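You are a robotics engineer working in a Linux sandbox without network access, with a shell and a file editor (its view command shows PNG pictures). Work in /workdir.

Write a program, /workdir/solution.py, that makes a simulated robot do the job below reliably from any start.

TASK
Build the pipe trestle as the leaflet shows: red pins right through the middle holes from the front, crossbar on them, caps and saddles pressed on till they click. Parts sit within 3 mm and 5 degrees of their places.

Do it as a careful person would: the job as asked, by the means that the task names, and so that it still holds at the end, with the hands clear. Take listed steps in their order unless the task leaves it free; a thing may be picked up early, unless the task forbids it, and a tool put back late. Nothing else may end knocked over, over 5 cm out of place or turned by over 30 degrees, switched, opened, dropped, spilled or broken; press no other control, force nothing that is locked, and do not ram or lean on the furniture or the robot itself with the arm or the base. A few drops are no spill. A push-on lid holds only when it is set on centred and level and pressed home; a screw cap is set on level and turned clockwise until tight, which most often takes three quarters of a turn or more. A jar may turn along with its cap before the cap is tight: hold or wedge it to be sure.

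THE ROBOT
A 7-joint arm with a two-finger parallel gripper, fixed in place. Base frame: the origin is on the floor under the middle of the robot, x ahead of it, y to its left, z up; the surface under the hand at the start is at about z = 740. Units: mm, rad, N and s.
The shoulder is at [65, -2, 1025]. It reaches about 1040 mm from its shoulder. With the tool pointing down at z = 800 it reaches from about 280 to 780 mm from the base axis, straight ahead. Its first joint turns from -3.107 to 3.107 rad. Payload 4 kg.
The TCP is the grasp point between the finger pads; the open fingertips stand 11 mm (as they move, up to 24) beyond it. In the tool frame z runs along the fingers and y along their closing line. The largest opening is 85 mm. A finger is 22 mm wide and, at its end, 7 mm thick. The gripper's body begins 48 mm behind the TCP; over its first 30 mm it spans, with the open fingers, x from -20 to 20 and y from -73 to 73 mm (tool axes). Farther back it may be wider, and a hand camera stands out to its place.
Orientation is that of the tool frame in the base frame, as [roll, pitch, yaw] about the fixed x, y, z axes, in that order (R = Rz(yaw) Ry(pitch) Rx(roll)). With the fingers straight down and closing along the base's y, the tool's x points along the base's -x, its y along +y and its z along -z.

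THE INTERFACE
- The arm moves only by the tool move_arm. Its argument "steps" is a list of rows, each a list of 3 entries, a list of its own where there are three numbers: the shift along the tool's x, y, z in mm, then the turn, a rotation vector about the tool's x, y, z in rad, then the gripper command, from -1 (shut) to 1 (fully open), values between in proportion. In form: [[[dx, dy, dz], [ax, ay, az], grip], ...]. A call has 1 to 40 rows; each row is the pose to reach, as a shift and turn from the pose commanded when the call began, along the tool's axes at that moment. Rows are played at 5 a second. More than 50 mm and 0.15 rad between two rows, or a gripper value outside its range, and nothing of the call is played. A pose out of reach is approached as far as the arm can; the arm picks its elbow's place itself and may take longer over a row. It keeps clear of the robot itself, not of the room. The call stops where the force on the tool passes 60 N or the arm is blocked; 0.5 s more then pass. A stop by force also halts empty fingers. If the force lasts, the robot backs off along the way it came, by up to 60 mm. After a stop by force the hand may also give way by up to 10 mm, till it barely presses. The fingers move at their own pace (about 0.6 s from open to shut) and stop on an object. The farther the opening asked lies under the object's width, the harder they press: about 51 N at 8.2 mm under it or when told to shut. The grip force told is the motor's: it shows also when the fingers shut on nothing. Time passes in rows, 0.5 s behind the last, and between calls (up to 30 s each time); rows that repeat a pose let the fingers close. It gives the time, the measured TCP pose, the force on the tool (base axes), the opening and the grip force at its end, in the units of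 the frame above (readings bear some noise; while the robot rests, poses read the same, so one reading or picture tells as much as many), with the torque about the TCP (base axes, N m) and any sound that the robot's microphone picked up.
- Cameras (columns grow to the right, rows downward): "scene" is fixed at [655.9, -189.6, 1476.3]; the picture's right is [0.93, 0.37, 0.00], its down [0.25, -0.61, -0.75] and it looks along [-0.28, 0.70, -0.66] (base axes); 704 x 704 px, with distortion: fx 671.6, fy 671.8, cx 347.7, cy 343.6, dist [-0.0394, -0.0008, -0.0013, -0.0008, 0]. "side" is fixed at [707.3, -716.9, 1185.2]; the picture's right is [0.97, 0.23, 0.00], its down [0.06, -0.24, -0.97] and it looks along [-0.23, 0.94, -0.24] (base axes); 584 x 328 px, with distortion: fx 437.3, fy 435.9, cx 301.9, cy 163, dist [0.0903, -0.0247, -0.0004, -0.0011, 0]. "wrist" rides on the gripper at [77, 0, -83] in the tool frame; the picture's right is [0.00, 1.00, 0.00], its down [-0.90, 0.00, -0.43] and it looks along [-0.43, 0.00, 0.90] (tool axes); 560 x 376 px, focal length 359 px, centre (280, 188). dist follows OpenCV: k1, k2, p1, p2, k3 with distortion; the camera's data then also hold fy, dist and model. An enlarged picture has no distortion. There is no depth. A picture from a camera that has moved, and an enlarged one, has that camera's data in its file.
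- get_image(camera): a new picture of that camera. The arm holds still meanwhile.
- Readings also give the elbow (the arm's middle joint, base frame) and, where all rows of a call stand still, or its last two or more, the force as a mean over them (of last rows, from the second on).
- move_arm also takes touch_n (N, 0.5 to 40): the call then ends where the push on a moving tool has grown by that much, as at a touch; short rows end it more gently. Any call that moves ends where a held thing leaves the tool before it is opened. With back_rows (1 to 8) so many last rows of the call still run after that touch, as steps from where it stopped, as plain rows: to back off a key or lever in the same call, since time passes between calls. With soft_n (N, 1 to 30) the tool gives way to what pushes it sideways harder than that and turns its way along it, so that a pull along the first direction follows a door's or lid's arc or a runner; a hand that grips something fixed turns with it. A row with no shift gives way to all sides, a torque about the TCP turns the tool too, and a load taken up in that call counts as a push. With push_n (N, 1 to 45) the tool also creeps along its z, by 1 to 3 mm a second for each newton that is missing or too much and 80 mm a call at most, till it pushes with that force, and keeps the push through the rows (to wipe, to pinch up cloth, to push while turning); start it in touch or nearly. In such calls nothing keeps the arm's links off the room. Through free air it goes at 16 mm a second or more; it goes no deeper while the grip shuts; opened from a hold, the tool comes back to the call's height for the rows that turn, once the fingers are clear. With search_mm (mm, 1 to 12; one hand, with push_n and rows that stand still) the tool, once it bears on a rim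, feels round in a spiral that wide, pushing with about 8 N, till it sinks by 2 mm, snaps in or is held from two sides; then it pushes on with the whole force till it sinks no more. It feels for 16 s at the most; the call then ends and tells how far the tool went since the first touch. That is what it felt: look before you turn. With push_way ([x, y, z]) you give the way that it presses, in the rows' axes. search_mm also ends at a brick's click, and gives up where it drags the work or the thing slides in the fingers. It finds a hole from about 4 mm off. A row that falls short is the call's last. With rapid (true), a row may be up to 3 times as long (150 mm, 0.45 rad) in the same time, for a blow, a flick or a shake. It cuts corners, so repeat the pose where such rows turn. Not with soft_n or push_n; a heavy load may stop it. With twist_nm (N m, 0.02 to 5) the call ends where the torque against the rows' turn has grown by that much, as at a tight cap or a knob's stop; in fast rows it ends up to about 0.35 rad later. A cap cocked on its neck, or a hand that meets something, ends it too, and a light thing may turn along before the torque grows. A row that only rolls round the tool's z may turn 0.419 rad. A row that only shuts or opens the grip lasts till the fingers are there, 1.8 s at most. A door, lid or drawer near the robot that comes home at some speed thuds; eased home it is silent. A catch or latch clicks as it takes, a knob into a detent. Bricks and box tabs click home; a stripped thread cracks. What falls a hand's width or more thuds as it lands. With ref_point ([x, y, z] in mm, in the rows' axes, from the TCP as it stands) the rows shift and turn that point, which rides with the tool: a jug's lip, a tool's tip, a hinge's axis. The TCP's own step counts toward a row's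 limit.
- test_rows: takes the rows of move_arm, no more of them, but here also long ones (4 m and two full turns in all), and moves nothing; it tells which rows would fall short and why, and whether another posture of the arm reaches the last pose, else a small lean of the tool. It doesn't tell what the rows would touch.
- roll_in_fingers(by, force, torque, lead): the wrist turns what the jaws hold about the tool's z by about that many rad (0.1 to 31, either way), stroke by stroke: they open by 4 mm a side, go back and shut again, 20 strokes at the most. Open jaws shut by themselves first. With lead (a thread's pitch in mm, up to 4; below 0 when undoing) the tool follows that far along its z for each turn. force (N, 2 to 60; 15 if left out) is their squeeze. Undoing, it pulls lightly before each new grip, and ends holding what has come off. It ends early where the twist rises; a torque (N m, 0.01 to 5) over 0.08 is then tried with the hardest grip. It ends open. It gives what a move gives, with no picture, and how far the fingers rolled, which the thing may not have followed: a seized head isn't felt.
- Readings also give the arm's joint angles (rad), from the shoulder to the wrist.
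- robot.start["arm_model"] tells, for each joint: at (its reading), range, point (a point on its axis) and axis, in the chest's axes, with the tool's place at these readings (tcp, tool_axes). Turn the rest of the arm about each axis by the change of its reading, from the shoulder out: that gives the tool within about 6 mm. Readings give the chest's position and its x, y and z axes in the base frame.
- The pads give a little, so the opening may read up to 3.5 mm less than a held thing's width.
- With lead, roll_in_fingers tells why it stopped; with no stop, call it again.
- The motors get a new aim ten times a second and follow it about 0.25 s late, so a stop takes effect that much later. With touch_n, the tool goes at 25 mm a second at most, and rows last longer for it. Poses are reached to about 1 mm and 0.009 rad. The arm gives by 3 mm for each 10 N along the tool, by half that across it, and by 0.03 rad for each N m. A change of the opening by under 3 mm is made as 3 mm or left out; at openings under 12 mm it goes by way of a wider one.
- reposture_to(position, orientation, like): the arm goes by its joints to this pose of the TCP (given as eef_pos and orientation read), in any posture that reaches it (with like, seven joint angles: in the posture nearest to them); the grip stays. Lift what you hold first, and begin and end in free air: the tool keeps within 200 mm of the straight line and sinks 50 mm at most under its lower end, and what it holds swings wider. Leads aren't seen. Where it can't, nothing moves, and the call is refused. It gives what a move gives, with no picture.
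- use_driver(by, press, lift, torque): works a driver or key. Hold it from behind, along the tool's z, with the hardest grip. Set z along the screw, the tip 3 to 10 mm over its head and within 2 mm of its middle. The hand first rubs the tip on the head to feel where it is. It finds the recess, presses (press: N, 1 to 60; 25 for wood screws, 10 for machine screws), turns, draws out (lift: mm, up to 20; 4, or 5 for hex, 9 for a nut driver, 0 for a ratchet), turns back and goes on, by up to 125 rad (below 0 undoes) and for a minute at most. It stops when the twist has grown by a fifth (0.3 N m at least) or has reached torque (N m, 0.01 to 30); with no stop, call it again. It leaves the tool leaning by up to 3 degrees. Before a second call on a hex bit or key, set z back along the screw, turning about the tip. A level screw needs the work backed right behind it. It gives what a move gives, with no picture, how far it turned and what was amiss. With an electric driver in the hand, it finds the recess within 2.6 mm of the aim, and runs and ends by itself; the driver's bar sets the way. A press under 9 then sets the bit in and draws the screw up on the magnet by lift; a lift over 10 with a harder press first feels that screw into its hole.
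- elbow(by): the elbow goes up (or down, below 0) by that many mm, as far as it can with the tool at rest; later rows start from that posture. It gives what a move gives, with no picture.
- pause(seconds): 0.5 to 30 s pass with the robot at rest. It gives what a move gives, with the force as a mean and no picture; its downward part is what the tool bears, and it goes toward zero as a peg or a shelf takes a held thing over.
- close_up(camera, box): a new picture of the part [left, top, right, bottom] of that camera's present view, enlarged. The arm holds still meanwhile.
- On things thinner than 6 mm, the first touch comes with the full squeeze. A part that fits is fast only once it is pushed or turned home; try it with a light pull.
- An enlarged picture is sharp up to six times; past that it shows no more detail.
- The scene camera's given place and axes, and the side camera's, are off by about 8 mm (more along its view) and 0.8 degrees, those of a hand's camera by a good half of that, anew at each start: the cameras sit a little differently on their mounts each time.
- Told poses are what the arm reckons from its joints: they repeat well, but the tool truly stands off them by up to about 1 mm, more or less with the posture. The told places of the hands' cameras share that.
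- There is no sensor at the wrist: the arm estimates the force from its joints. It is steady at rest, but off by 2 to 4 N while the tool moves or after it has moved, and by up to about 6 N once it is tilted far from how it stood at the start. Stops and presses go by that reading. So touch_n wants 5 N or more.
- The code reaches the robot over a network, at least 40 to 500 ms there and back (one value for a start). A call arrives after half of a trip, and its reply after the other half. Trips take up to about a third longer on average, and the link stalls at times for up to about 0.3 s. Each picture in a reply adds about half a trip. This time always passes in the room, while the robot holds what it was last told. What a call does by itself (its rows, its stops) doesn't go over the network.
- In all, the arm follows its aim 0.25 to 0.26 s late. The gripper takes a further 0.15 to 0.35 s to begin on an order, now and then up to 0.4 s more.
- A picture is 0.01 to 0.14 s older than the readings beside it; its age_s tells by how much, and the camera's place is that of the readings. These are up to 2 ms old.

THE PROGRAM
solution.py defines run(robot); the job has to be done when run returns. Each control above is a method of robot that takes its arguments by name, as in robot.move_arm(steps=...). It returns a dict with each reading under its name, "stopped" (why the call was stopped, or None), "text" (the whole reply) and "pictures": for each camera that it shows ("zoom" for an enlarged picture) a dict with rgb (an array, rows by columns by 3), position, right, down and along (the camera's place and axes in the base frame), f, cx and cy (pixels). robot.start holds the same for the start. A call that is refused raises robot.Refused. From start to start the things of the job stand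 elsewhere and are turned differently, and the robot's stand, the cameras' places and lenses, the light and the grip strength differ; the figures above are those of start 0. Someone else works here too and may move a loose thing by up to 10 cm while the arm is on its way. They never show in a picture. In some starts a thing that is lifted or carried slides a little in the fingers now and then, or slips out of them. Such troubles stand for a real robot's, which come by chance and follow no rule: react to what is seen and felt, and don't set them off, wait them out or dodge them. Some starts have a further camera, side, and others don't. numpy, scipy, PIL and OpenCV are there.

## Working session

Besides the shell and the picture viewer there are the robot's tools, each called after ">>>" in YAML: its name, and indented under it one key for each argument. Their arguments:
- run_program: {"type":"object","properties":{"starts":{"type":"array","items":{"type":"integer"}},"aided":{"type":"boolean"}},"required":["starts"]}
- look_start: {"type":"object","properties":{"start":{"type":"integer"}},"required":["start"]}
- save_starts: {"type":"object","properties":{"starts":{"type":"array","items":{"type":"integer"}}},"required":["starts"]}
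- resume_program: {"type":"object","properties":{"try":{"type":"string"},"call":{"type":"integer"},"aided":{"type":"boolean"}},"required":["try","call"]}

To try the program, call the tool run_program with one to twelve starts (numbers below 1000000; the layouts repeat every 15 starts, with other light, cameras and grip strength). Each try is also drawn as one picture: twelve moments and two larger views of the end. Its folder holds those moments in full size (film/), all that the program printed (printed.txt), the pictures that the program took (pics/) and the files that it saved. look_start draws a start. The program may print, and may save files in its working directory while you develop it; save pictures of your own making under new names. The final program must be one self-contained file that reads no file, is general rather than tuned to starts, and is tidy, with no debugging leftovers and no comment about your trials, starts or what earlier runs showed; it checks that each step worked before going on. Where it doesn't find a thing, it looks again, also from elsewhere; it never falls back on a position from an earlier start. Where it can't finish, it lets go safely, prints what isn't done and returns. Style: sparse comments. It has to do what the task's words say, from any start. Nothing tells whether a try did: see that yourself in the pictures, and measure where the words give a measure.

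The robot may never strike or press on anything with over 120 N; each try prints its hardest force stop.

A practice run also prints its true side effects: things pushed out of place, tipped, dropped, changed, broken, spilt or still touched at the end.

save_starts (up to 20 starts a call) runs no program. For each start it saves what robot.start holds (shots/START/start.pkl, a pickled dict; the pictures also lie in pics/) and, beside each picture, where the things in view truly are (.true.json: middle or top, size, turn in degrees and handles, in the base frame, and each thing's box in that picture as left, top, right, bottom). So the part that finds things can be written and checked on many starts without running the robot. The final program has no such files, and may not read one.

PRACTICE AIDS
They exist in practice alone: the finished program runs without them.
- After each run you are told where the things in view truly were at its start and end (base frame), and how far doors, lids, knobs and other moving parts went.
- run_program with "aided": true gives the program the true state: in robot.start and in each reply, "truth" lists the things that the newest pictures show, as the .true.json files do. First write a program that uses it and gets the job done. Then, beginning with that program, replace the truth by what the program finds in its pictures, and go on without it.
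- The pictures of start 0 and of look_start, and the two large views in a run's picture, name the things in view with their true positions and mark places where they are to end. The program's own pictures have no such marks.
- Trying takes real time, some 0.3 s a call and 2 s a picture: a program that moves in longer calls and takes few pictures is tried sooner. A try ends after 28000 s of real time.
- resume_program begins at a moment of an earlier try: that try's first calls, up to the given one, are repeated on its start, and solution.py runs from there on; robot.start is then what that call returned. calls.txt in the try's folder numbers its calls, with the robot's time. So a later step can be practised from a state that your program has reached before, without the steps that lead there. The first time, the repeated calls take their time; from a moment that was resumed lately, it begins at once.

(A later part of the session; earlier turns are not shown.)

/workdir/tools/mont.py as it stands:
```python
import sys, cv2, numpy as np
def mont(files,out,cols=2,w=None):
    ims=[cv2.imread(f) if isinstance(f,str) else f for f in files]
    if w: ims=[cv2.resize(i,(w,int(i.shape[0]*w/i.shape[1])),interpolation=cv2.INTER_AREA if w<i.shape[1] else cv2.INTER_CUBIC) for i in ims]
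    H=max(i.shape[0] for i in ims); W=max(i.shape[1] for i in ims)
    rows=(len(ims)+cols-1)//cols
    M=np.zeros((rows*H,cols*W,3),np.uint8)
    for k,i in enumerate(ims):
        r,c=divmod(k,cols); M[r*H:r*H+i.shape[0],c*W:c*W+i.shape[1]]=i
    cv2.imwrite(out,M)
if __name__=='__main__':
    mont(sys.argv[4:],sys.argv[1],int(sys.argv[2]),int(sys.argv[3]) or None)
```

>>> run_program:
  starts: [181,182,183,184,186,187,188,189,190,191,192,193]

```text
start 181: the program ran to its end; ended at 848 s after 423 calls; force stops 0; side effects: none; picture: runs/036_start181/film.png
truly, at the start (base frame, mm): trestle foot middle [368.0, 491.0, 767.0], turned 138.0 degrees; sleeved crossbar middle [106.0, 583.0, 758.0], turned -40.0 degrees; trestle post middle [275.0, 399.0, 825.0], turned -101.0 degrees; locking pin middle [427.0, 222.0, 755.0], turned -65.0 degrees; trestle post middle [269.0, 714.0, 825.0], turned -109.0 degrees; locking pin middle [453.0, 167.0, 755.0], turned -65.0 degrees; post cap middle [549.0, 282.0, 750.0], turned -109.0 degrees; pipe saddle middle [592.0, 421.0, 755.0], turned -64.0 degrees; post cap middle [577.0, 216.0, 750.0], turned -47.0 degrees; pipe saddle middle [685.0, 434.0, 755.0], turned -74.0 degrees; pin rest middle [437.0, 193.0, 748.0], turned -65.0 degrees; nut carton middle [711.0, 81.0, 749.0], turned 42.0 degrees
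truly, at the end (base frame, mm): trestle foot middle [368.0, 491.0, 767.0], turned 138.0 degrees; sleeved crossbar middle [367.0, 491.0, 869.0], turned -42.0 degrees; trestle post middle [442.0, 424.0, 837.0], turned -132.0 degrees; locking pin middle [449.0, 433.0, 846.0], turned 139.0 degrees; trestle post middle [293.0, 558.0, 837.0], turned -132.0 degrees; locking pin middle [301.0, 566.0, 846.0], turned 138.0 degrees; post cap middle [442.0, 424.0, 921.0], turned -132.0 degrees; pipe saddle middle [394.0, 467.0, 883.0], turned -42.0 degrees; post cap middle [293.0, 558.0, 921.0], turned -42.0 degrees; pipe saddle middle [340.0, 515.0, 883.0], turned -42.0 degrees; pin rest middle [437.0, 193.0, 748.0], turned -65.0 degrees
truly, parts that move: brown sample box lid flap turns from 90 (shut) to 0 (open) degrees: 0 at the start, 0 to 0 on the way, 0 at the end; brown sample box left lid wing turns from 90 (shut) to 0 (open) degrees: 0 at the start, 0 to 0 on the way, 0 at the end; brown sample box lid turns from 90 (shut) to 0 (open) degrees: 0 at the start, 0 to 0 on the way, 0 at the end; brown sample box right lid wing turns from 90 (shut) to 0 (open) degrees: 0 at the start, 0 to 0 on the way, 0 at the end
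right pin: the pin does not go in
The trestle is built.

start 182: the program ran to its end; ended at 729 s after 332 calls; force stops 0; side effects: none; picture: runs/036_start182/film.png
truly, at the start (base frame, mm): trestle foot middle [509.0, 475.0, 767.0], turned 133.0 degrees; sleeved crossbar middle [214.0, 430.0, 758.0], turned -53.0 degrees; trestle post middle [345.0, 511.0, 825.0], turned -67.0 degrees; locking pin middle [565.0, 180.0, 755.0], turned 161.0 degrees; trestle post middle [388.0, 241.0, 825.0], turned 133.0 degrees; locking pin middle [624.0, 152.0, 755.0], turned -47.0 degrees; post cap middle [692.0, 208.0, 750.0], turned -52.0 degrees; pipe saddle middle [712.0, 345.0, 755.0], turned -33.0 degrees; post cap middle [711.0, 123.0, 750.0], turned -10.0 degrees; pipe saddle middle [784.0, 283.0, 755.0], turned -64.0 degrees; pin rest middle [601.0, 172.0, 748.0], turned -47.0 degrees
truly, at the end (base frame, mm): trestle foot middle [508.0, 474.0, 767.0], turned 133.0 degrees; sleeved crossbar middle [507.0, 475.0, 869.0], turned -47.0 degrees; trestle post middle [439.0, 547.0, 837.0], turned -47.0 degrees; locking pin middle [585.0, 409.0, 846.0], turned 132.0 degrees; trestle post middle [576.0, 401.0, 837.0], turned 133.0 degrees; locking pin middle [448.0, 555.0, 846.0], turned 132.0 degrees; post cap middle [576.0, 401.0, 921.0], turned -47.0 degrees; pipe saddle middle [531.0, 448.0, 883.0], turned 133.0 degrees; post cap middle [439.0, 547.0, 921.0], turned 43.0 degrees; pipe saddle middle [482.0, 501.0, 883.0], turned 133.0 degrees
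truly, parts that move: brown sample box lid flap turns from 90 (shut) to 0 (open) degrees: 0 at the start, 0 to 0 on the way, 0 at the end; brown sample box lid turns from 90 (shut) to 0 (open) degrees: 0 at the start, 0 to 0 on the way, 0 at the end; brown sample box left lid wing turns from 90 (shut) to 0 (open) degrees: 0 at the start, 0 to 0 on the way, 0 at the end; brown sample box right lid wing turns from 90 (shut) to 0 (open) degrees: 0 at the start, 0 to 0 on the way, 0 at the end
right pin: the pin is not where it was
The trestle is built.

start 183: the program ran to its end; ended at 789 s after 393 calls; force stops 0; side effects: none; picture: runs/036_start183/film.png
truly, at the start (base frame, mm): trestle foot middle [552.0, 112.0, 767.0], turned -114.0 degrees; sleeved crossbar middle [375.0, 335.0, 758.0], turned -80.0 degrees; trestle post middle [374.0, -17.0, 825.0], turned -109.0 degrees; locking pin middle [404.0, -174.0, 755.0], turned -100.0 degrees; trestle post middle [575.0, 333.0, 825.0], turned 66.0 degrees; locking pin middle [393.0, -233.0, 755.0], turned -100.0 degrees; post cap middle [548.0, -172.0, 750.0], turned -78.0 degrees; pipe saddle middle [649.0, -168.0, 755.0], turned 179.0 degrees; post cap middle [605.0, -249.0, 750.0], turned -72.0 degrees; pipe saddle middle [689.0, -230.0, 755.0], turned -86.0 degrees; pin rest middle [395.0, -203.0, 748.0], turned -100.0 degrees; leaflet middle [814.0, 35.0, 873.0], turned -81.0 degrees
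truly, at the end (base frame, mm): trestle foot middle [552.0, 112.0, 767.0], turned -114.0 degrees; sleeved crossbar middle [552.0, 112.0, 869.0], turned -114.0 degrees; trestle post middle [511.0, 21.0, 837.0], turned -114.0 degrees; locking pin middle [583.0, 209.0, 846.0], turned -114.0 degrees; trestle post middle [593.0, 203.0, 837.0], turned -114.0 degrees; locking pin middle [501.0, 26.0, 846.0], turned -114.0 degrees; post cap middle [593.0, 203.0, 921.0], turned -114.0 degrees; pipe saddle middle [567.0, 145.0, 883.0], turned -114.0 degrees; post cap middle [511.0, 21.0, 921.0], turned -114.0 degrees; pipe saddle middle [538.0, 79.0, 883.0], turned 66.0 degrees; leaflet middle [814.0, 35.0, 873.0], turned -81.0 degrees
truly, parts that move: brown sample box lid flap turns from 90 (shut) to 0 (open) degrees: 0 at the start, 0 to 0 on the way, 0 at the end; brown sample box lid turns from 90 (shut) to 0 (open) degrees: 0 at the start, 0 to 0 on the way, 0 at the end; brown sample box right lid wing turns from 90 (shut) to 0 (open) degrees: 0 at the start, 0 to 0 on the way, 0 at the end
left post: the post slipped out of the fingers
left post: the post slipped out of the fingers
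crossbar: the crossbar slipped out of the fingers
The trestle is built.

start 184: the program ran to its end; ended at 686 s after 348 calls; force stops 0; side effects: none; picture: runs/036_start184/film.png
truly, at the start (base frame, mm): trestle foot middle [451.0, 326.0, 767.0], turned 136.0 degrees; sleeved crossbar middle [227.0, 370.0, 758.0], turned 127.0 degrees; trestle post middle [217.0, 266.0, 825.0], turned -104.0 degrees; locking pin middle [545.0, 99.0, 755.0], turned -72.0 degrees; trestle post middle [283.0, 506.0, 825.0], turned 162.0 degrees; locking pin middle [564.0, 42.0, 755.0], turned -72.0 degrees; post cap middle [648.0, 170.0, 750.0], turned 177.0 degrees; pipe saddle middle [687.0, 231.0, 755.0], turned 55.0 degrees; post cap middle [743.0, 181.0, 750.0], turned -73.0 degrees; pipe saddle middle [782.0, 281.0, 755.0], turned -10.0 degrees
truly, at the end (base frame, mm): trestle foot middle [451.0, 326.0, 767.0], turned 136.0 degrees; sleeved crossbar middle [451.0, 326.0, 869.0], turned -44.0 degrees; trestle post middle [523.0, 257.0, 837.0], turned -134.0 degrees; locking pin middle [532.0, 266.0, 846.0], turned 137.0 degrees; trestle post middle [379.0, 395.0, 837.0], turned 136.0 degrees; locking pin middle [387.0, 404.0, 846.0], turned 136.0 degrees; post cap middle [523.0, 257.0, 921.0], turned 136.0 degrees; pipe saddle middle [477.0, 301.0, 883.0], turned -43.0 degrees; post cap middle [379.0, 395.0, 921.0], turned -44.0 degrees; pipe saddle middle [425.0, 351.0, 883.0], turned 136.0 degrees; leaflet middle [623.0, 521.0, 873.0], turned -47.0 degrees
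truly, parts that move: brown sample box lid flap turns from 90 (shut) to 0 (open) degrees: 0 at the start, 0 to 0 on the way, 0 at the end
left pin: the pin slipped out of the fingers
crossbar: the crossbar slipped out of the fingers
The trestle is built.

start 186: the program ran to its end; ended at 887 s after 407 calls; force stops 0; side effects: none; picture: runs/036_start186/film.png
truly, at the start (base frame, mm): trestle foot middle [391.0, 511.0, 767.0], turned 131.0 degrees; sleeved crossbar middle [285.0, 441.0, 758.0], turned 128.0 degrees; trestle post middle [599.0, 448.0, 825.0], turned -4.0 degrees; locking pin middle [524.0, 213.0, 755.0], turned -21.0 degrees; trestle post middle [255.0, 373.0, 825.0], turned -114.0 degrees; locking pin middle [580.0, 192.0, 755.0], turned -21.0 degrees; post cap middle [617.0, 290.0, 750.0], turned -35.0 degrees; pipe saddle middle [511.0, 345.0, 755.0], turned -129.0 degrees; post cap middle [731.0, 280.0, 750.0], turned -48.0 degrees; pipe saddle middle [690.0, 362.0, 755.0], turned -70.0 degrees
truly, at the end (base frame, mm): trestle foot middle [391.0, 511.0, 767.0], turned 131.0 degrees; sleeved crossbar middle [391.0, 511.0, 869.0], turned 131.0 degrees; trestle post middle [457.0, 436.0, 837.0], turned 41.0 degrees; locking pin middle [467.0, 444.0, 846.0], turned 131.0 degrees; trestle post middle [325.0, 586.0, 837.0], turned -139.0 degrees; locking pin middle [334.0, 594.0, 846.0], turned 132.0 degrees; post cap middle [457.0, 436.0, 921.0], turned -49.0 degrees; pipe saddle middle [414.0, 484.0, 883.0], turned -49.0 degrees; post cap middle [325.0, 586.0, 921.0], turned -49.0 degrees; pipe saddle middle [367.0, 538.0, 883.0], turned 131.0 degrees
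truly, parts that move: brown sample box lid flap turns from 90 (shut) to 0 (open) degrees: 0 at the start, 0 to 0 on the way, 0 at the end; brown sample box lid turns from 90 (shut) to 0 (open) degrees: 0 at the start, 0 to 0 on the way, 0 at the end; brown sample box right lid wing turns from 90 (shut) to 0 (open) degrees: 0 at the start, 0 to 0 on the way, 0 at the end
left pin: the pin slipped out of the fingers
crossbar: the crossbar slipped out of the fingers
The trestle is built.

start 187: the program ran to its end; ended at 734 s after 347 calls; force stops 0; side effects: none; picture: runs/036_start187/film.png
truly, at the start (base frame, mm): trestle foot middle [548.0, 97.0, 767.0], turned 67.0 degrees; sleeved crossbar middle [400.0, 275.0, 758.0], turned -86.0 degrees; trestle post middle [363.0, 107.0, 825.0], turned -19.0 degrees; locking pin middle [402.0, -196.0, 755.0], turned -90.0 degrees; trestle post middle [504.0, 296.0, 825.0], turned 148.0 degrees; locking pin middle [402.0, -256.0, 755.0], turned -90.0 degrees; post cap middle [489.0, -240.0, 750.0], turned -118.0 degrees; pipe saddle middle [594.0, -191.0, 755.0], turned -77.0 degrees; post cap middle [471.0, -336.0, 750.0], turned -98.0 degrees; pipe saddle middle [633.0, -321.0, 755.0], turned -97.0 degrees; pin rest middle [399.0, -226.0, 748.0], turned -90.0 degrees; leaflet middle [800.0, -62.0, 873.0], turned -94.0 degrees
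truly, at the end (base frame, mm): trestle foot middle [548.0, 97.0, 767.0], turned 67.0 degrees; sleeved crossbar middle [548.0, 98.0, 869.0], turned -113.0 degrees; trestle post middle [508.0, 5.0, 837.0], turned -23.0 degrees; locking pin middle [519.0, 1.0, 846.0], turned 66.0 degrees; trestle post middle [588.0, 189.0, 837.0], turned 157.0 degrees; locking pin middle [599.0, 185.0, 846.0], turned 66.0 degrees; post cap middle [508.0, 5.0, 921.0], turned -113.0 degrees; pipe saddle middle [533.0, 65.0, 883.0], turned 66.0 degrees; post cap middle [588.0, 189.0, 921.0], turned -113.0 degrees; pipe saddle middle [562.0, 131.0, 883.0], turned 67.0 degrees
truly, parts that move: brown sample box lid flap turns from 90 (shut) to 0 (open) degrees: 0 at the start, 0 to 0 on the way, 0 at the end; brown sample box right lid wing turns from 90 (shut) to 0 (open) degrees: 0 at the start, 0 to 0 on the way, 0 at the end; brown sample box left lid wing turns from 90 (shut) to 0 (open) degrees: 0 at the start, 0 to 0 on the way, 0 at the end; brown sample box lid turns from 90 (shut) to 0 (open) degrees: 0 at the start, 0 to 0 on the way, 0 at the end
right post: the post slipped out of the fingers
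The trestle is built.

start 188: the program ran to its end; ended at 538 s after 267 calls; force stops 0; side effects: none; picture: runs/036_start188/film.png
truly, at the start (base frame, mm): trestle foot middle [443.0, 298.0, 767.0], turned 6.0 degrees; sleeved crossbar middle [228.0, 413.0, 758.0], turned -150.0 degrees; trestle post middle [357.0, 552.0, 825.0], turned 101.0 degrees; locking pin middle [474.0, 68.0, 755.0], turned -48.0 degrees; trestle post middle [186.0, 507.0, 825.0], turned -174.0 degrees; locking pin middle [515.0, 23.0, 755.0], turned -48.0 degrees; post cap middle [583.0, 152.0, 750.0], turned 86.0 degrees; pipe saddle middle [688.0, 267.0, 755.0], turned -46.0 degrees; post cap middle [639.0, 236.0, 750.0], turned -19.0 degrees; pipe saddle middle [746.0, 238.0, 755.0], turned -30.0 degrees
truly, at the end (base frame, mm): trestle foot middle [443.0, 298.0, 767.0], turned 6.0 degrees; sleeved crossbar middle [443.0, 298.0, 869.0], turned -174.0 degrees; trestle post middle [343.0, 288.0, 837.0], turned 6.0 degrees; locking pin middle [345.0, 276.0, 846.0], turned 6.0 degrees; trestle post middle [542.0, 309.0, 837.0], turned 96.0 degrees; locking pin middle [544.0, 297.0, 846.0], turned 5.0 degrees; post cap middle [343.0, 288.0, 921.0], turned 96.0 degrees; pipe saddle middle [407.0, 295.0, 883.0], turned 6.0 degrees; post cap middle [542.0, 309.0, 921.0], turned -84.0 degrees; pipe saddle middle [478.0, 302.0, 883.0], turned 6.0 degrees; pin rest middle [492.0, 43.0, 748.0], turned -48.0 degrees
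truly, parts that move: brown sample box lid flap turns from 90 (shut) to 0 (open) degrees: 0 at the start, 0 to 0 on the way, 0 at the end
The trestle is built.

start 189: the program ran to its end; ended at 722 s after 364 calls; force stops 0; side effects: none; picture: runs/036_start189/film.png
truly, at the start (base frame, mm): trestle foot middle [393.0, 294.0, 767.0], turned 14.0 degrees; sleeved crossbar middle [175.0, 486.0, 758.0], turned 10.0 degrees; trestle post middle [67.0, 594.0, 825.0], turned 74.0 degrees; locking pin middle [509.0, 115.0, 755.0], turned -54.0 degrees; trestle post middle [568.0, 408.0, 825.0], turned 155.0 degrees; locking pin middle [545.0, 67.0, 755.0], turned -54.0 degrees; post cap middle [592.0, 257.0, 750.0], turned -46.0 degrees; pipe saddle middle [687.0, 323.0, 755.0], turned -56.0 degrees; post cap middle [671.0, 227.0, 750.0], turned -10.0 degrees; pipe saddle middle [764.0, 271.0, 755.0], turned -32.0 degrees
truly, at the end (base frame, mm): trestle foot middle [393.0, 294.0, 767.0], turned 14.0 degrees; sleeved crossbar middle [393.0, 294.0, 869.0], turned 14.0 degrees; trestle post middle [490.0, 318.0, 837.0], turned 14.0 degrees; locking pin middle [299.0, 260.0, 846.0], turned 13.0 degrees; trestle post middle [296.0, 271.0, 837.0], turned 104.0 degrees; locking pin middle [493.0, 306.0, 846.0], turned 13.0 degrees; post cap middle [296.0, 271.0, 921.0], turned 14.0 degrees; pipe saddle middle [358.0, 286.0, 883.0], turned 14.0 degrees; post cap middle [490.0, 318.0, 921.0], turned -76.0 degrees; pipe saddle middle [428.0, 303.0, 883.0], turned 14.0 degrees; pin rest middle [524.0, 89.0, 748.0], turned -53.0 degrees
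truly, parts that move: brown sample box lid flap turns from 90 (shut) to 0 (open) degrees: 0 at the start, 0 to 0 on the way, 0 at the end; brown sample box left lid wing turns from 90 (shut) to 0 (open) degrees: 0 at the start, 0 to 0 on the way, 0 at the end; brown sample box lid turns from 90 (shut) to 0 (open) degrees: 0 at the start, 0 to 0 on the way, 0 at the end; brown sample box right lid wing turns from 90 (shut) to 0 (open) degrees: 0 at the start, 0 to 0 on the way, 0 at the end
right post: the post slipped out of the fingers
crossbar: the crossbar is not where it was
right cap: the cap slipped out of the fingers
The trestle is built.

start 190: the program ran to its end; ended at 533 s after 272 calls; force stops 0; side effects: none; picture: runs/036_start190/film.png
truly, at the start (base frame, mm): trestle foot middle [512.0, -19.0, 767.0], turned -90.0 degrees; sleeved crossbar middle [359.0, -70.0, 758.0], turned 118.0 degrees; trestle post middle [568.0, 202.0, 825.0], turned -13.0 degrees; locking pin middle [415.0, -251.0, 755.0], turned -102.0 degrees; trestle post middle [612.0, 270.0, 825.0], turned 151.0 degrees; locking pin middle [403.0, -309.0, 755.0], turned -102.0 degrees; post cap middle [513.0, -293.0, 750.0], turned 118.0 degrees; pipe saddle middle [543.0, -217.0, 755.0], turned -66.0 degrees; post cap middle [459.0, -387.0, 750.0], turned -104.0 degrees; pipe saddle middle [700.0, -355.0, 755.0], turned 34.0 degrees; pin rest middle [406.0, -279.0, 748.0], turned -102.0 degrees; nut carton middle [460.0, -545.0, 749.0], turned -3.0 degrees; washer carton middle [570.0, -545.0, 749.0], turned -3.0 degrees; brown sample box lid flap middle [490.0, -649.0, 741.0], turned to 0.0 degrees (shut 90.0, open 0.0)
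truly, at the end (base frame, mm): trestle foot middle [513.0, -19.0, 767.0], turned -90.0 degrees; sleeved crossbar middle [513.0, -19.0, 869.0], turned 90.0 degrees; trestle post middle [513.0, 81.0, 837.0], turned -90.0 degrees; locking pin middle [502.0, 81.0, 846.0], turned -91.0 degrees; trestle post middle [512.0, -119.0, 837.0], turned 90.0 degrees; locking pin middle [500.0, -118.0, 846.0], turned -91.0 degrees; post cap middle [513.0, 81.0, 921.0], turned 180.0 degrees; pipe saddle middle [513.0, 17.0, 883.0], turned 90.0 degrees; post cap middle [512.0, -119.0, 921.0], turned 0.0 degrees; pipe saddle middle [513.0, -55.0, 883.0], turned 90.0 degrees; leaflet middle [751.0, -63.0, 873.0], turned -97.0 degrees; pin rest middle [406.0, -279.0, 748.0], turned -102.0 degrees
truly, parts that move: brown sample box lid flap turns from 90 (shut) to 0 (open) degrees: 0 at the start, 0 to 0 on the way, 0 at the end; brown sample box left lid wing turns from 90 (shut) to 0 (open) degrees: 0 at the start, 0 to 0 on the way, 0 at the end; brown sample box lid turns from 90 (shut) to 0 (open) degrees: 0 at the start, 0 to 0 on the way, 0 at the end
left saddle: the saddle is not where it was
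The trestle is built.

start 191: the program ran to its end; ended at 594 s after 294 calls; force stops 0; side effects: none; picture: runs/036_start191/film.png
truly, at the start (base frame, mm): trestle foot middle [487.0, 280.0, 767.0], turned 49.0 degrees; sleeved crossbar middle [298.0, 337.0, 758.0], turned -114.0 degrees; trestle post middle [326.0, 583.0, 825.0], turned -135.0 degrees; locking pin middle [501.0, 81.0, 755.0], turned -22.0 degrees; trestle post middle [213.0, 646.0, 825.0], turned -114.0 degrees; locking pin middle [557.0, 58.0, 755.0], turned -22.0 degrees; post cap middle [579.0, 230.0, 750.0], turned 26.0 degrees; pipe saddle middle [685.0, 230.0, 755.0], turned 36.0 degrees; post cap middle [630.0, 10.0, 750.0], turned -71.0 degrees; pipe saddle middle [764.0, 164.0, 755.0], turned -33.0 degrees; pin rest middle [528.0, 66.0, 748.0], turned -22.0 degrees
truly, at the end (base frame, mm): trestle foot middle [487.0, 280.0, 767.0], turned 49.0 degrees; sleeved crossbar middle [487.0, 281.0, 869.0], turned -131.0 degrees; trestle post middle [421.0, 205.0, 837.0], turned -131.0 degrees; locking pin middle [431.0, 198.0, 846.0], turned 50.0 degrees; trestle post middle [552.0, 356.0, 837.0], turned -131.0 degrees; locking pin middle [561.0, 348.0, 846.0], turned 48.0 degrees; post cap middle [421.0, 205.0, 921.0], turned 49.0 degrees; pipe saddle middle [463.0, 254.0, 883.0], turned 49.0 degrees; post cap middle [552.0, 356.0, 921.0], turned -41.0 degrees; pipe saddle middle [510.0, 308.0, 883.0], turned 50.0 degrees; pin rest middle [527.0, 67.0, 748.0], turned -22.0 degrees; leaflet middle [650.0, 508.0, 873.0], turned -45.0 degrees
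truly, parts that move: brown sample box lid flap turns from 90 (shut) to 0 (open) degrees: 0 at the start, 0 to 0 on the way, 0 at the end; brown sample box left lid wing turns from 90 (shut) to 0 (open) degrees: 0 at the start, 0 to 0 on the way, 0 at the end; brown sample box lid turns from 90 (shut) to 0 (open) degrees: 0 at the start, 0 to 0 on the way, 0 at the end; brown sample box right lid wing turns from 90 (shut) to 0 (open) degrees: 0 at the start, 0 to 0 on the way, 0 at the end
right cap: the cap could not be gripped
The trestle is built.

start 192: the program ran to its end; ended at 624 s after 299 calls; force stops 0; side effects: none; picture: runs/036_start192/film.png
truly, at the start (base frame, mm): trestle foot middle [471.0, 344.0, 767.0], turned 46.0 degrees; sleeved crossbar middle [241.0, 511.0, 758.0], turned -149.0 degrees; trestle post middle [167.0, 743.0, 825.0], turned 169.0 degrees; locking pin middle [496.0, 189.0, 755.0], turned -52.0 degrees; trestle post middle [381.0, 611.0, 825.0], turned -133.0 degrees; locking pin middle [533.0, 142.0, 755.0], turned -52.0 degrees; post cap middle [586.0, 256.0, 750.0], turned -167.0 degrees; pipe saddle middle [667.0, 352.0, 755.0], turned -78.0 degrees; post cap middle [607.0, 120.0, 750.0], turned -50.0 degrees; pipe saddle middle [719.0, 293.0, 755.0], turned -30.0 degrees; pin rest middle [512.0, 163.0, 748.0], turned -52.0 degrees; nut carton middle [746.0, 46.0, 749.0], turned 42.0 degrees; washer carton middle [824.0, 124.0, 749.0], turned 42.0 degrees; brown sample box lid flap middle [841.0, -7.0, 741.0], turned to 0.0 degrees (shut 90.0, open 0.0); brown sample box left lid wing middle [825.0, -147.0, 741.0], turned to 0.0 degrees (shut 90.0, open 0.0)
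truly, at the end (base frame, mm): trestle foot middle [471.0, 345.0, 767.0], turned 46.0 degrees; sleeved crossbar middle [472.0, 345.0, 869.0], turned -134.0 degrees; trestle post middle [541.0, 416.0, 837.0], turned 136.0 degrees; locking pin middle [410.0, 265.0, 846.0], turned 45.0 degrees; trestle post middle [401.0, 273.0, 837.0], turned -134.0 degrees; locking pin middle [549.0, 407.0, 846.0], turned 44.0 degrees; post cap middle [401.0, 273.0, 921.0], turned -134.0 degrees; pipe saddle middle [446.0, 320.0, 883.0], turned -134.0 degrees; post cap middle [541.0, 416.0, 921.0], turned 46.0 degrees; pipe saddle middle [496.0, 371.0, 883.0], turned 46.0 degrees; pin rest middle [512.0, 163.0, 748.0], turned -52.0 degrees
truly, parts that move: brown sample box lid flap turns from 90 (shut) to 0 (open) degrees: 0 at the start, 0 to 0 on the way, 0 at the end; brown sample box left lid wing turns from 90 (shut) to 0 (open) degrees: 0 at the start, 0 to 0 on the way, 0 at the end; brown sample box lid turns from 90 (shut) to 0 (open) degrees: 0 at the start, 0 to 0 on the way, 0 at the end; brown sample box right lid wing turns from 90 (shut) to 0 (open) degrees: 0 at the start, 0 to 0 on the way, 0 at the end
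The trestle is built.

start 193: the program ran to its end; ended at 551 s after 271 calls; force stops 0; side effects: none; picture: runs/036_start193/film.png
truly, at the start (base frame, mm): trestle foot middle [364.0, 304.0, 767.0], turned 131.0 degrees; sleeved crossbar middle [140.0, 507.0, 758.0], turned -52.0 degrees; trestle post middle [303.0, 495.0, 825.0], turned -112.0 degrees; locking pin middle [532.0, 128.0, 755.0], turned -46.0 degrees; trestle post middle [314.0, 639.0, 825.0], turned 123.0 degrees; locking pin middle [573.0, 84.0, 755.0], turned -46.0 degrees; post cap middle [488.0, 314.0, 750.0], turned -68.0 degrees; pipe saddle middle [574.0, 304.0, 755.0], turned -44.0 degrees; post cap middle [597.0, 215.0, 750.0], turned -66.0 degrees; pipe saddle middle [684.0, 211.0, 755.0], turned -9.0 degrees; leaflet middle [615.0, 530.0, 873.0], turned -41.0 degrees
truly, at the end (base frame, mm): trestle foot middle [363.0, 304.0, 767.0], turned 131.0 degrees; sleeved crossbar middle [363.0, 304.0, 869.0], turned -49.0 degrees; trestle post middle [430.0, 229.0, 837.0], turned -139.0 degrees; locking pin middle [438.0, 237.0, 846.0], turned 131.0 degrees; trestle post middle [297.0, 379.0, 837.0], turned 131.0 degrees; locking pin middle [306.0, 387.0, 846.0], turned 131.0 degrees; post cap middle [430.0, 229.0, 921.0], turned -49.0 degrees; pipe saddle middle [387.0, 277.0, 883.0], turned -48.0 degrees; post cap middle [297.0, 379.0, 921.0], turned -49.0 degrees; pipe saddle middle [339.0, 331.0, 883.0], turned 131.0 degrees; leaflet middle [615.0, 530.0, 873.0], turned -41.0 degrees
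truly, parts that move: brown sample box lid flap turns from 90 (shut) to 0 (open) degrees: 0 at the start, 0 to 0 on the way, 0 at the end; brown sample box lid turns from 90 (shut) to 0 (open) degrees: 0 at the start, 0 to 0 on the way, 0 at the end; brown sample box left lid wing turns from 90 (shut) to 0 (open) degrees: 0 at the start, 0 to 0 on the way, 0 at the end; brown sample box right lid wing turns from 90 (shut) to 0 (open) degrees: 0 at the start, 0 to 0 on the way, 0 at the end
The trestle is built.
```

```bash
cd /workdir && tools/drops.sh 036; cd runs/036_start181; n=$(grep -n "does not go in" log.txt | head -1 | cut -d: -f1); sed -n "$((n-110)),$((n))p" log.txt | grep -v "hold swung\|hold sunk\|views \|search \|thing \|blotch" | cut -c1-190 | tail -75
```

```text
== 036_start181 [423] cpu 58.30 The trestle is built.
  pos pos pin [174]<does not go in> st1:600,60,749/t0/0.83 pin(5 2 1.00) pin cro cap cap sad sad R131 st2:630,210,756/t0/0.89 sad
== 036_start182 [332] cpu 50.97 The trestle is built.
  pos pos pin(6 2 1.00) pin [127]<is not where it was> pin(6 2 0.97) pin cro cap cap sad sad R130 st1:660,301,756/t0/0.96 sad
== 036_start183 [393] cpu 61.45 The trestle is built.
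  st1:575,333,825/t0/0.84 st2:393,-233,755/t0/0.95 [70]SLIP [95]SLIP st3:455,272,774/t77/0.93 R243 st4:540,420,824/t0/0.92 pos pos pin pin [259]SLIP pin pin cro cap cap sad sad
== 036_start184 [348] cpu 52.96 The trestle is built.
  pos pos [97]SLIP pin pin [183]SLIP pin pin cro cap cap sad R187 st1:629,-90,756/t0/0.93 sad sad
== 036_start186 [407] cpu 120.51 The trestle is built.
  pos pos [102]SLIP st1:509,473,754/t7/0.89 pin(5 2 1.00) pin pin(5 2 0.98) pin [216]SLIP st2:206,415,758/t90/0.71 pin pin R352 st3:107,658,760/t0/0.77 cro cap cap sad R111 st4:720,150,756/t0/0.99 sad
== 036_start187 [347] cpu 70.61 The trestle is built.
  UNTWIST st1:633,-321,756/t0/0.97 pos [86]SLIP st2:482,382,755/t90/0.87 R309 st3:510,330,825/t0/0.94 pos pin pin cro cap cap sad sad sad
== 036_start188 [267] cpu 32.02 The trestle is built.
  pos pos pin pin cro cap cap sad sad sad
== 036_start189 [364] cpu 55.39 The trestle is built.
  pos [78]SLIP pos pin pin [164]<is not where it was> pin pin cro cap [242]SLIP st1:642,339,750/t180/0.72 R461 st2:630,210,757/t90/0.71 cap sad sad
== 036_start190 [272] cpu 32.05 The trestle is built.
  pos pos pin pin cro cap cap [212]<is not where it was> sad sad
== 036_start191 [294] cpu 34.63 The trestle is built.
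  pos pos pin pin cro cap [197]<could not be gripped> cap sad sad sad sad
== 036_start192 [299] cpu 101.23 The trestle is built.
  st1:383,612,825/t0/0.77 st2:168,744,825/t0/0.85 pos pos pin pin cro cap cap sad sad sad sad
== 036_start193 [271] cpu 32.33 The trestle is built.
  pos pos pin pin cro cap cap sad sad sad
[106] stage 25 0
[106] stage picture 29
[107]   mv t=209 7 [478.9 453.4 863.4] err [ 0.3 -0.3 -0.6] [1. 1. 0.] F [-1.  2. -1.] w 17.60 j3,7 0.09 -2.75 {'touch_n': 9}  
[108] stage 40 0
[108] stage picture 30
[109]   mv t=211 5 [474.6 449.3 864.1] err [2.  2.3 0.1] [ 6. -5. -2.] F [ 3.  7. -1.] w 17.60 j3,7 0.09 -2.74 {'touch_n': 8}  
[109] left left pin -0.80 [ 0.56  0.58 -0.12] F [ 3.2  6.8 -0.6]
[110]   mv t=213 3 [474.6 449.4 864.3] err [0.  0.1 0.2] [ 1. -1.  0.] F [0. 2. 1.] w 29.90 j3,7 0.09 -2.74   
[111]   mv t=215 6 [485.8 435.4 905.5] err [-1.5 -1.9 -0.2] [-4.  8.  0.] F [-1.  0.  0.] w 29.90 j3,7 0.10 -2.76   
[112]   mv t=217 5 [513.8 472.  897.2] err [-2.  -1.7 -0.9] [-4.  8.  0.] F [-2.  1.  0.] w 29.90 j3,7 0.11 -2.83   
[113] fit#31 pin (449.0 432.4 845.2) yaw 137.3 tilt 0.1 sc 1.00 ev 30 
[113] !! misfit left pin short 0.59 aside 1.89 askew 0.73 score 1.00 clicked False
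[113] plan right pin cost 94.80 rests 0 direct True w 18 [ 0. -4.  0.] lean 7.50 side 0.99
[114]   mv t=222 22 [496.6 295.8 974.2] err [-1.2 -1.7  1.1] [-3.  5.  4.] F [0. 2. 1.] w 33.80 j3,7 -0.09 -1.36   
[115]   mv t=228 22 [434.2 156.7 871. ] err [-1.5 -2.2  1.6] [-8.  4.  4.] F [-1. -0. -1.] w 33.80 j3,7 -0.34 -0.14   
[116]   mv t=229 4 [434.  155.8 845.6] err [-1.7 -3.1  2.2] [-8.  4.  4.] F [-0.  1.  1.] w 33.80 j3,7 -0.32 -0.15   
[117]   mv t=230 4 [435.6 159.5 843.3] err [-0.1  0.6 -0.1] [-2. -3. -5.] F [-1.  1. -1.] w 33.80 j3,7 -0.32 -0.17   
[118] fit#32 pin (453.0 167.3 755.0) yaw -64.7 tilt 0.0 sc 0.96 ev 49 
[118] fit#33 pin (453.0 167.3 755.0) yaw -64.7 tilt 0.0 sc 0.96 ev 49 
[119]   mv t=232 2 [433.3 158.8 823.7] err [0.1 0.8 0.1] [-2. -3. -0.] F [0. 1. 1.] w 33.80 j3,7 -0.30 -0.19   
[120]   mv t=234 4 [427.  155.8 774. ] err [-0.3  0.6 -0. ] [-2. -3. -0.] F [-0.  0.  1.] w 33.80 j3,7 -0.27 -0.22 {'touch_n': 10}  
[121]   mv t=236 4 [427.3 155.9 774.4] err [0.  0.7 0.4] [-2. -3. -0.] F [-0.  0.  1.] w 33.80 j3,7 -0.27 -0.22   
[122]   mv t=237 4 [428.  155.3 773.4] err [ 0.8  0.9 -0.3] [-2. -3. -0.] F [0. 0. 1.] w 33.80 j3,7 -0.27 -0.22   
[123]   mv t=239 4 [427.1 154.6 774. ] err [ 0.6 -0.4 -0.7] [-2. -3. -0.] F [1. 1. 0.] w 33.80 j3,7 -0.27 -0.22   
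[124] fit#34 pin (453.2 167.4 755.0) yaw -65.0 tilt 0.0 sc 0.91 ev 44 
[124] fit#35 pin (453.2 167.4 755.0) yaw -65.1 tilt 0.0 sc 0.89 ev 42 
[125]   mv t=241 3 [426.8 154.9 774. ] err [-0.5 -0.3 -0. ] [-2. -3. -0.] F [-0.  1.  1.] w 17.60 j3,7 -0.27 -0.22   
[126]   mv t=242 4 [426.7 155.  814.6] err [-0.6 -0.2  0.6] [-2. -3. -0.] F [-0.  1. -1.] w 17.60 j3,7 -0.29 -0.19   
[127]   mv t=248 22 [352.  339.2 822.5] err [-0.8  0.   0. ] [ 0. -1. -2.] F [-1.  1. -1.] w 17.60 j3,7 -0.81 1.02   
[128]   mv t=251 13 [258.7 435.6 822.3] err [ 0.   0.2 -0.2] [ 5.  1. -3.] F [1. 1. 1.] w 17.60 j3,7 -1.04 1.82   
[129]   mv t=256 21 [305.4 570.4 979.8] err [ 0. -0.  0.] [-3.  1. -0.] F [-0.  0.  0.] w 17.60 j3,7 -1.12 2.33   
[130] fit#36 post (293.1 557.7 837.0) yaw 137.8 tilt 0.0 sc 0.99 ev 64 
[130] fit#37 post (293.1 557.7 837.0) yaw 137.8 tilt 0.0 sc 0.99 ev 64 
[130] fit#38 post (293.1 557.7 837.0) yaw 137.8 tilt 0.0 sc 0.99 ev 64 
[132]   mv t=262 13 [366.3 639.  866.7] err [0.2 0.3 0.7] [ 0. -3.  2.] F [-2.  2.  1.] w 17.60 j3,7 -0.17 2.77   
[133] fit#39 pin (346.9 617.5 847.4) yaw 138.1 tilt 0.1 sc 0.95 ev 25 
[133] hold chosen pin shift [0.02 0.04 0.29] turn [0. 0. 0.] sc 0.54 ev 4
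[134]   mv t=264 4 [359.9 631.9 866.6] err [-0.2 -0.1  0.3] [ 0. -3.  2.] F [-1.  2. -0.] w 17.60 j3,7 -0.18 2.75   
[136]   mv t=266 7 [349.1 619.6 866.1] err [ 0.4  0.3 -0.2] [-1. -1.  2.] F [-1.  1.  1.] w 17.60 j3,7 -0.18 2.73 {'touch_n': 9}  
[137] stage 12 0
[137] stage picture 40
[138]   mv t=269 6 [340.  610.2 867. ] err [0.  0.5 0.7] [ 0. -3.  2.] F [ 0.  1. -1.] w 17.60 j3,7 -0.18 2.72 {'touch_n': 9}  
[139] stage 25 inf
[139] stage picture 41
[140]   mv t=271 8 [366.6 638.5 866.4] err [ 0.5 -0.1  0.1] [ 0. -3.  2.] F [ 0.  0. -0.] w 17.60 j3,7 -0.18 2.76   
[141]   mv t=276 22 [ 377.8  579.3 1063.9] err [0.9 0.2 0. ] [-3.  5. -3.] F [-0.  0. -2.] w 17.60 j3,7 -0.04 1.31   
[142]   mv t=281 22 [ 382.9  493.2 1064.1] err [-0.1 -0.   0.2] [-0.  1.  0.] F [ 1.  3. -1.] w 17.60 j3,7 0.36 -0.79   
[143]   mv t=285 17 [ 381.4  443.5 1064.3] err [ 0.2 -0.4  0.4] [-1. -2. -2.] F [ 0.  1. -1.] w 17.60 j3,7 0.67 -1.99   
[146]   mv t=291 17 [ 415.2  500.3 1064.2] err [ 0.1 -0.1  0.3] [-0.  3. -8.] F [-0.  0. -1.] w 17.60 j3,7 0.22 -0.69   
[148]   mv t=295 18 [ 356.7  537.4 1063.8] err [ 0.4  0.1 -0.1] [ 2. -1. -5.] F [-1.  0. -2.] w 17.60 j3,7 -0.05 0.73   
[150]   mv t=300 17 [ 320.1  483.3 1064.6] err [-0.   1.1  0.7] [-0. -2. -4.] F [1. 2. 2.] w 17.60 j3,7 -0.35 2.10   
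[151] fit#42 foot (367.8 490.0 767.0) yaw 137.9 tilt 0.0 sc 0.76 ev 210 
[152]   mv t=304 11 [305.3 571.  979.9] err [0.2 0.4 0.1] [ 3. -0. -3.] F [ 0.  0. -1.] w 17.60 j3,7 -0.47 2.58   
[153] fit#43 post (293.1 557.6 837.0) yaw 138.0 tilt 0.0 sc 1.00 ev 64 
[153] fit#44 post (293.1 557.6 837.0) yaw 138.0 tilt 0.0 sc 1.00 ev 64 
[153] fit#45 post (293.1 557.6 837.0) yaw 138.0 tilt 0.0 sc 1.00 ev 64 
[155]   mv t=309 13 [366.4 638.8 866.3] err [-0.2 -0.1  0.4] [ 3. -0. -3.] F [ 0.  2. -1.] w 17.60 j3,7 -0.26 2.75   
[156] fit#46 pin (346.5 617.0 847.8) yaw 137.7 tilt 1.6 sc 0.94 ev 25 
[156] hold chosen pin shift [0.01 0.05 0.31] turn [0. 0. 0.] sc 0.52 ev 3
[157]   mv t=311 4 [360.2 632.3 866.2] err [-0.4  0.1  0.3] [ 3. -0. -3.] F [ 0.  2. -1.] w 17.60 j3,7 -0.26 2.73   
[159]   mv t=314 7 [349.4 620.3 866.8] err [0.2 0.7 0.9] [ 3. -0. -3.] F [ 1.  0. -0.] w 17.60 j3,7 -0.23 2.72 {'touch_n': 9}  
[160] stage 12 -1
[160] stage picture 47
[161]   mv t=316 6 [340.6 610.6 866.1] err [0.1 0.6 0.2] [ 4. -2. -3.] F [-0.  3. -2.] w 17.60 j3,7 -0.23 2.71 {'touch_n': 9}  
[162] stage 25 inf
[162] stage picture 48
[163]   mv t=319 8 [366.6 638.7 866. ] err [-0.  -0.2  0.1] [ 3. -0. -3.] F [ 0.  2. -1.] w 17.60 j3,7 -0.23 2.75   
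[164]   mv t=324 22 [ 377.8  577.4 1063.6] err [ 0.3 -0.5 -0.3] [-3.  1.  1.] F [ 0.  1. -0.] w 17.60 j3,7 -0.07 1.28   
[165]   mv t=329 22 [ 383.5  490.6 1063.8] err [ 0.3  0.4 -0.1] [-3. -0.  2.] F [-1.  3. -2.] w 17.60 j3,7 0.32 -0.88   
[166]   mv t=333 16 [ 381.4  443.9 1063.9] err [0.2 0.3 0. ] [ 0. -2.  0.] F [ 0.  1. -0.] w 17.60 j3,7 0.61 -2.01   
[169]   mv t=338 17 [ 415.5  500.6 1064.4] err [0.4 0.5 0.5] [-1. -2. -4.] F [-0.  3. -0.] w 17.60 j3,7 0.12 -0.71   
[171]   mv t=343 18 [ 356.9  536.9 1064.5] err [ 0.5 -0.1  0.6] [-1. -2. -7.] F [-0.  0.  0.] w 17.60 j3,7 -0.15 0.70   
[173]   mv t=347 17 [ 320.6  482.2 1064.4] err [0.4 0.3 0.5] [-0. -2.  1.] F [ 1.  1. -2.] w 17.60 j3,7 -0.48 2.06   
[174] fit#49 foot (368.2 489.9 767.0) yaw 137.9 tilt 0.0 sc 0.76 ev 203 
[174] !! trouble right pin the pin does not go in
```

```bash
cd /workdir && python3 tools/mont.py tmp/a.png 3 560 runs/036_start181/fit040.jpg runs/036_start181/fit041.jpg runs/036_start181/fit048.jpg; grep -h "stage [0-9]* inf" runs/03[2-6]*/log.txt | wc -l; grep -h "\] stage [0-9]" runs/03[2-6]*/log.txt | wc -l; grep -c "stage [0-9]* inf" runs/03[2-6]*/log.txt | grep -v ":0"; cd runs/036_start191; n=$(grep -n "could not be gripped" log.txt | head -1 | cut -d: -f1); sed -n "$((n-18)),$((n+22))p" log.txt | grep -v "hold swung\|hold sunk\|views \|search \|blotch" | cut -c1-190
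```

```text
4
291
runs/035_start163/log.txt:1
runs/036_start181/log.txt:3
[184]   mv t=372 6 [421.7 205.3 939.3] err [ 0.1  0.  -1. ] [ 0. -3. -0.] F [-7. -4. 28.] w 33.90 j3,7 0.09 0.38 {'push_n': 28}  heard: snap
[185]   mv t=375 3 [421.3 205.  939.3] err [-0.4 -0.3 15.4] [-3.  3.  0.] F [-1. -1.  0.] w 46.40 j3,7 0.09 0.38   
[186]   mv t=376 6 [421.2 205.1 969.9] err [  0.1   0.1 -14.4] [ 3. -3. -1.] F [-3. -0.  1.] w 46.40 j3,7 0.09 0.37   
[187]   mv t=380 4 [421.3 204.9 976.5] err [ 0.4 -0.4 -0. ] [ 0. -0. -0.] F [-3. -0.  1.] w 46.40 j3,7 0.09 0.37   
[188] fit#64 cap (421.2 205.6 921.0) yaw 49.1 tilt 0.1 sc 0.99 ev 50 
[188] !! misfit left cap short 0.47 aside 0.10 askew 0.13 score 0.99 clicked True
[188] plan right cap cost 9.16 rests 0 direct True w 34 [ 0.   0.  16.5] lean 0.00 side 0.00
[189]   mv t=385 21 [630.2  10.7 838.5] err [-0.2 -0.  -0.2] [1. 2. 0.] F [-2.  1.  0.] w 50.50 j3,7 0.26 0.48   
[190] fit#65 cap (630.2 10.6 750.5) yaw 19.0 tilt 0.0 sc 1.00 ev 62 
[190] fit#66 cap (630.2 10.6 750.5) yaw 19.0 tilt 0.0 sc 1.00 ev 62 
[191]   mv t=387 2 [630.3  10.8 818.4] err [ 0.1  0.2 -0.3] [ 1.  2. -0.] F [-2.  1. -0.] w 50.50 j3,7 0.25 0.48   
[192]   mv t=390 4 [629.9  11.3 767.7] err [-0.3  0.7 -1. ] [ 2.  1. -0.] F [-1.  1.  1.] w 50.50 j3,7 0.23 0.49 {'touch_n': 10}  
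[193]   mv t=391 4 [629.9  11.3 768.2] err [-0.3  0.7 -0.5] [ 2.  1. -0.] F [-1.  1.  1.] w 50.50 j3,7 0.23 0.49   
[194]   mv t=393 4 [630.5  10.4 768.7] err [-0.   0.6 -0.6] [ 2.  1. -0.] F [-1.  2.  0.] w 50.50 j3,7 0.23 0.49   
[195] fit#67 cap (630.2 10.6 750.5) yaw 19.0 tilt 0.0 sc 0.06 ev -45 
[195] fit#68 cap (630.2 10.6 750.5) yaw 19.0 tilt 0.0 sc 0.06 ev -45 
[196]   mv t=395 3 [630.5  10.3 768.7] err [ 0.3 -0.3 -0. ] [ 2.  1. -0.] F [-1.  2.  0.] w 50.50 j3,7 0.23 0.49   
[197]   mv t=396 5 [630.9  10.1 814.1] err [ 0.4 -0.1  0.4] [ 0.  0. -0.] F [-1. -1.  1.] w 50.50 j3,7 0.24 0.47   
[197] !! trouble right cap the cap could not be gripped
[198]   mv t=402 22 [619.2  -3.7 970. ] err [ 0.3 -0.7 -0.4] [ 3.  2. -2.] F [-3.  0. -1.] w 85.30 j3,7 0.69 -1.10   
[199]   mv t=405 12 [613.2 -10.1 971. ] err [ 0.2 -0.6  0.6] [ 2.  3. -2.] F [-2.  0.  1.] w 85.30 j3,7 0.90 -1.86   
[202]   mv t=411 17 [649.1  -8.3 970.7] err [ 0.1 -0.3  0.3] [-1.  1.  3.] F [-3.  0.  1.] w 85.30 j3,7 0.12 -0.71   
[204]   mv t=416 18 [648.6  29.4 970.4] err [ 0.3 -0.5  0. ] [-1. -1. -4.] F [-2. -1.  0.] w 85.30 j3,7 -0.23 0.67   
[206]   mv t=421 17 [612.8  29.  970.7] err [ 0.5 -0.9  0.3] [ 1.  3. -1.] F [-1. -0.  0.] w 85.30 j3,7 -0.61 2.00   
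[207] fit#69 leaflet (638.4 494.5 872.5) yaw -45.2 tilt 60.0 sc 0.94 ev 8 
[207] fit#70 saddle (684.4 230.7 755.5) yaw 36.3 tilt 0.0 sc 0.97 ev 72 
[207] fit#71 saddle (764.1 164.4 755.5) yaw 146.9 tilt 0.0 sc 0.94 ev 127 
[207] thing foot (486.0 280.6 767.0) yaw 49.1 tilt 0.0 sc 0.64 ev 12
[207] thing leaflet (637.7 496.6 872.5) yaw -45.2 tilt 60.0 sc 0.94 ev 8
[207] thing crossbar (486.8 281.0 869.5) yaw 49.1 tilt 0.0 sc 0.82 ev 111
[207] thing post (421.3 205.5 837.0) yaw 49.1 tilt 0.0 sc 0.97 ev 75
[207] thing post (552.4 356.7 837.0) yaw 49.1 tilt 0.0 sc 1.00 ev 95
[207] thing pin (560.2 348.9 847.0) yaw 49.1 tilt 0.0 sc 1.00 ev 34
[207] thing pin (429.5 197.5 847.0) yaw 49.1 tilt 0.0 sc 0.97 ev 31
[207] thing saddle (684.4 230.7 755.5) yaw 36.3 tilt 0.0 sc 0.97 ev 72
[207] thing saddle (764.1 164.4 755.5) yaw 146.9 tilt 0.0 sc 0.94 ev 127
[207] thing cap (421.3 205.5 920.5) yaw 49.1 tilt 0.0 sc 0.99 ev 50
[207] thing cap (725.6 40.4 750.5) yaw 14.3 tilt 0.0 sc 0.98 ev 138
[207] plan right cap cost 9.09 rests 0 direct True w 34 [ 0.   0.  16.5] lean 0.00 side 0.00
```

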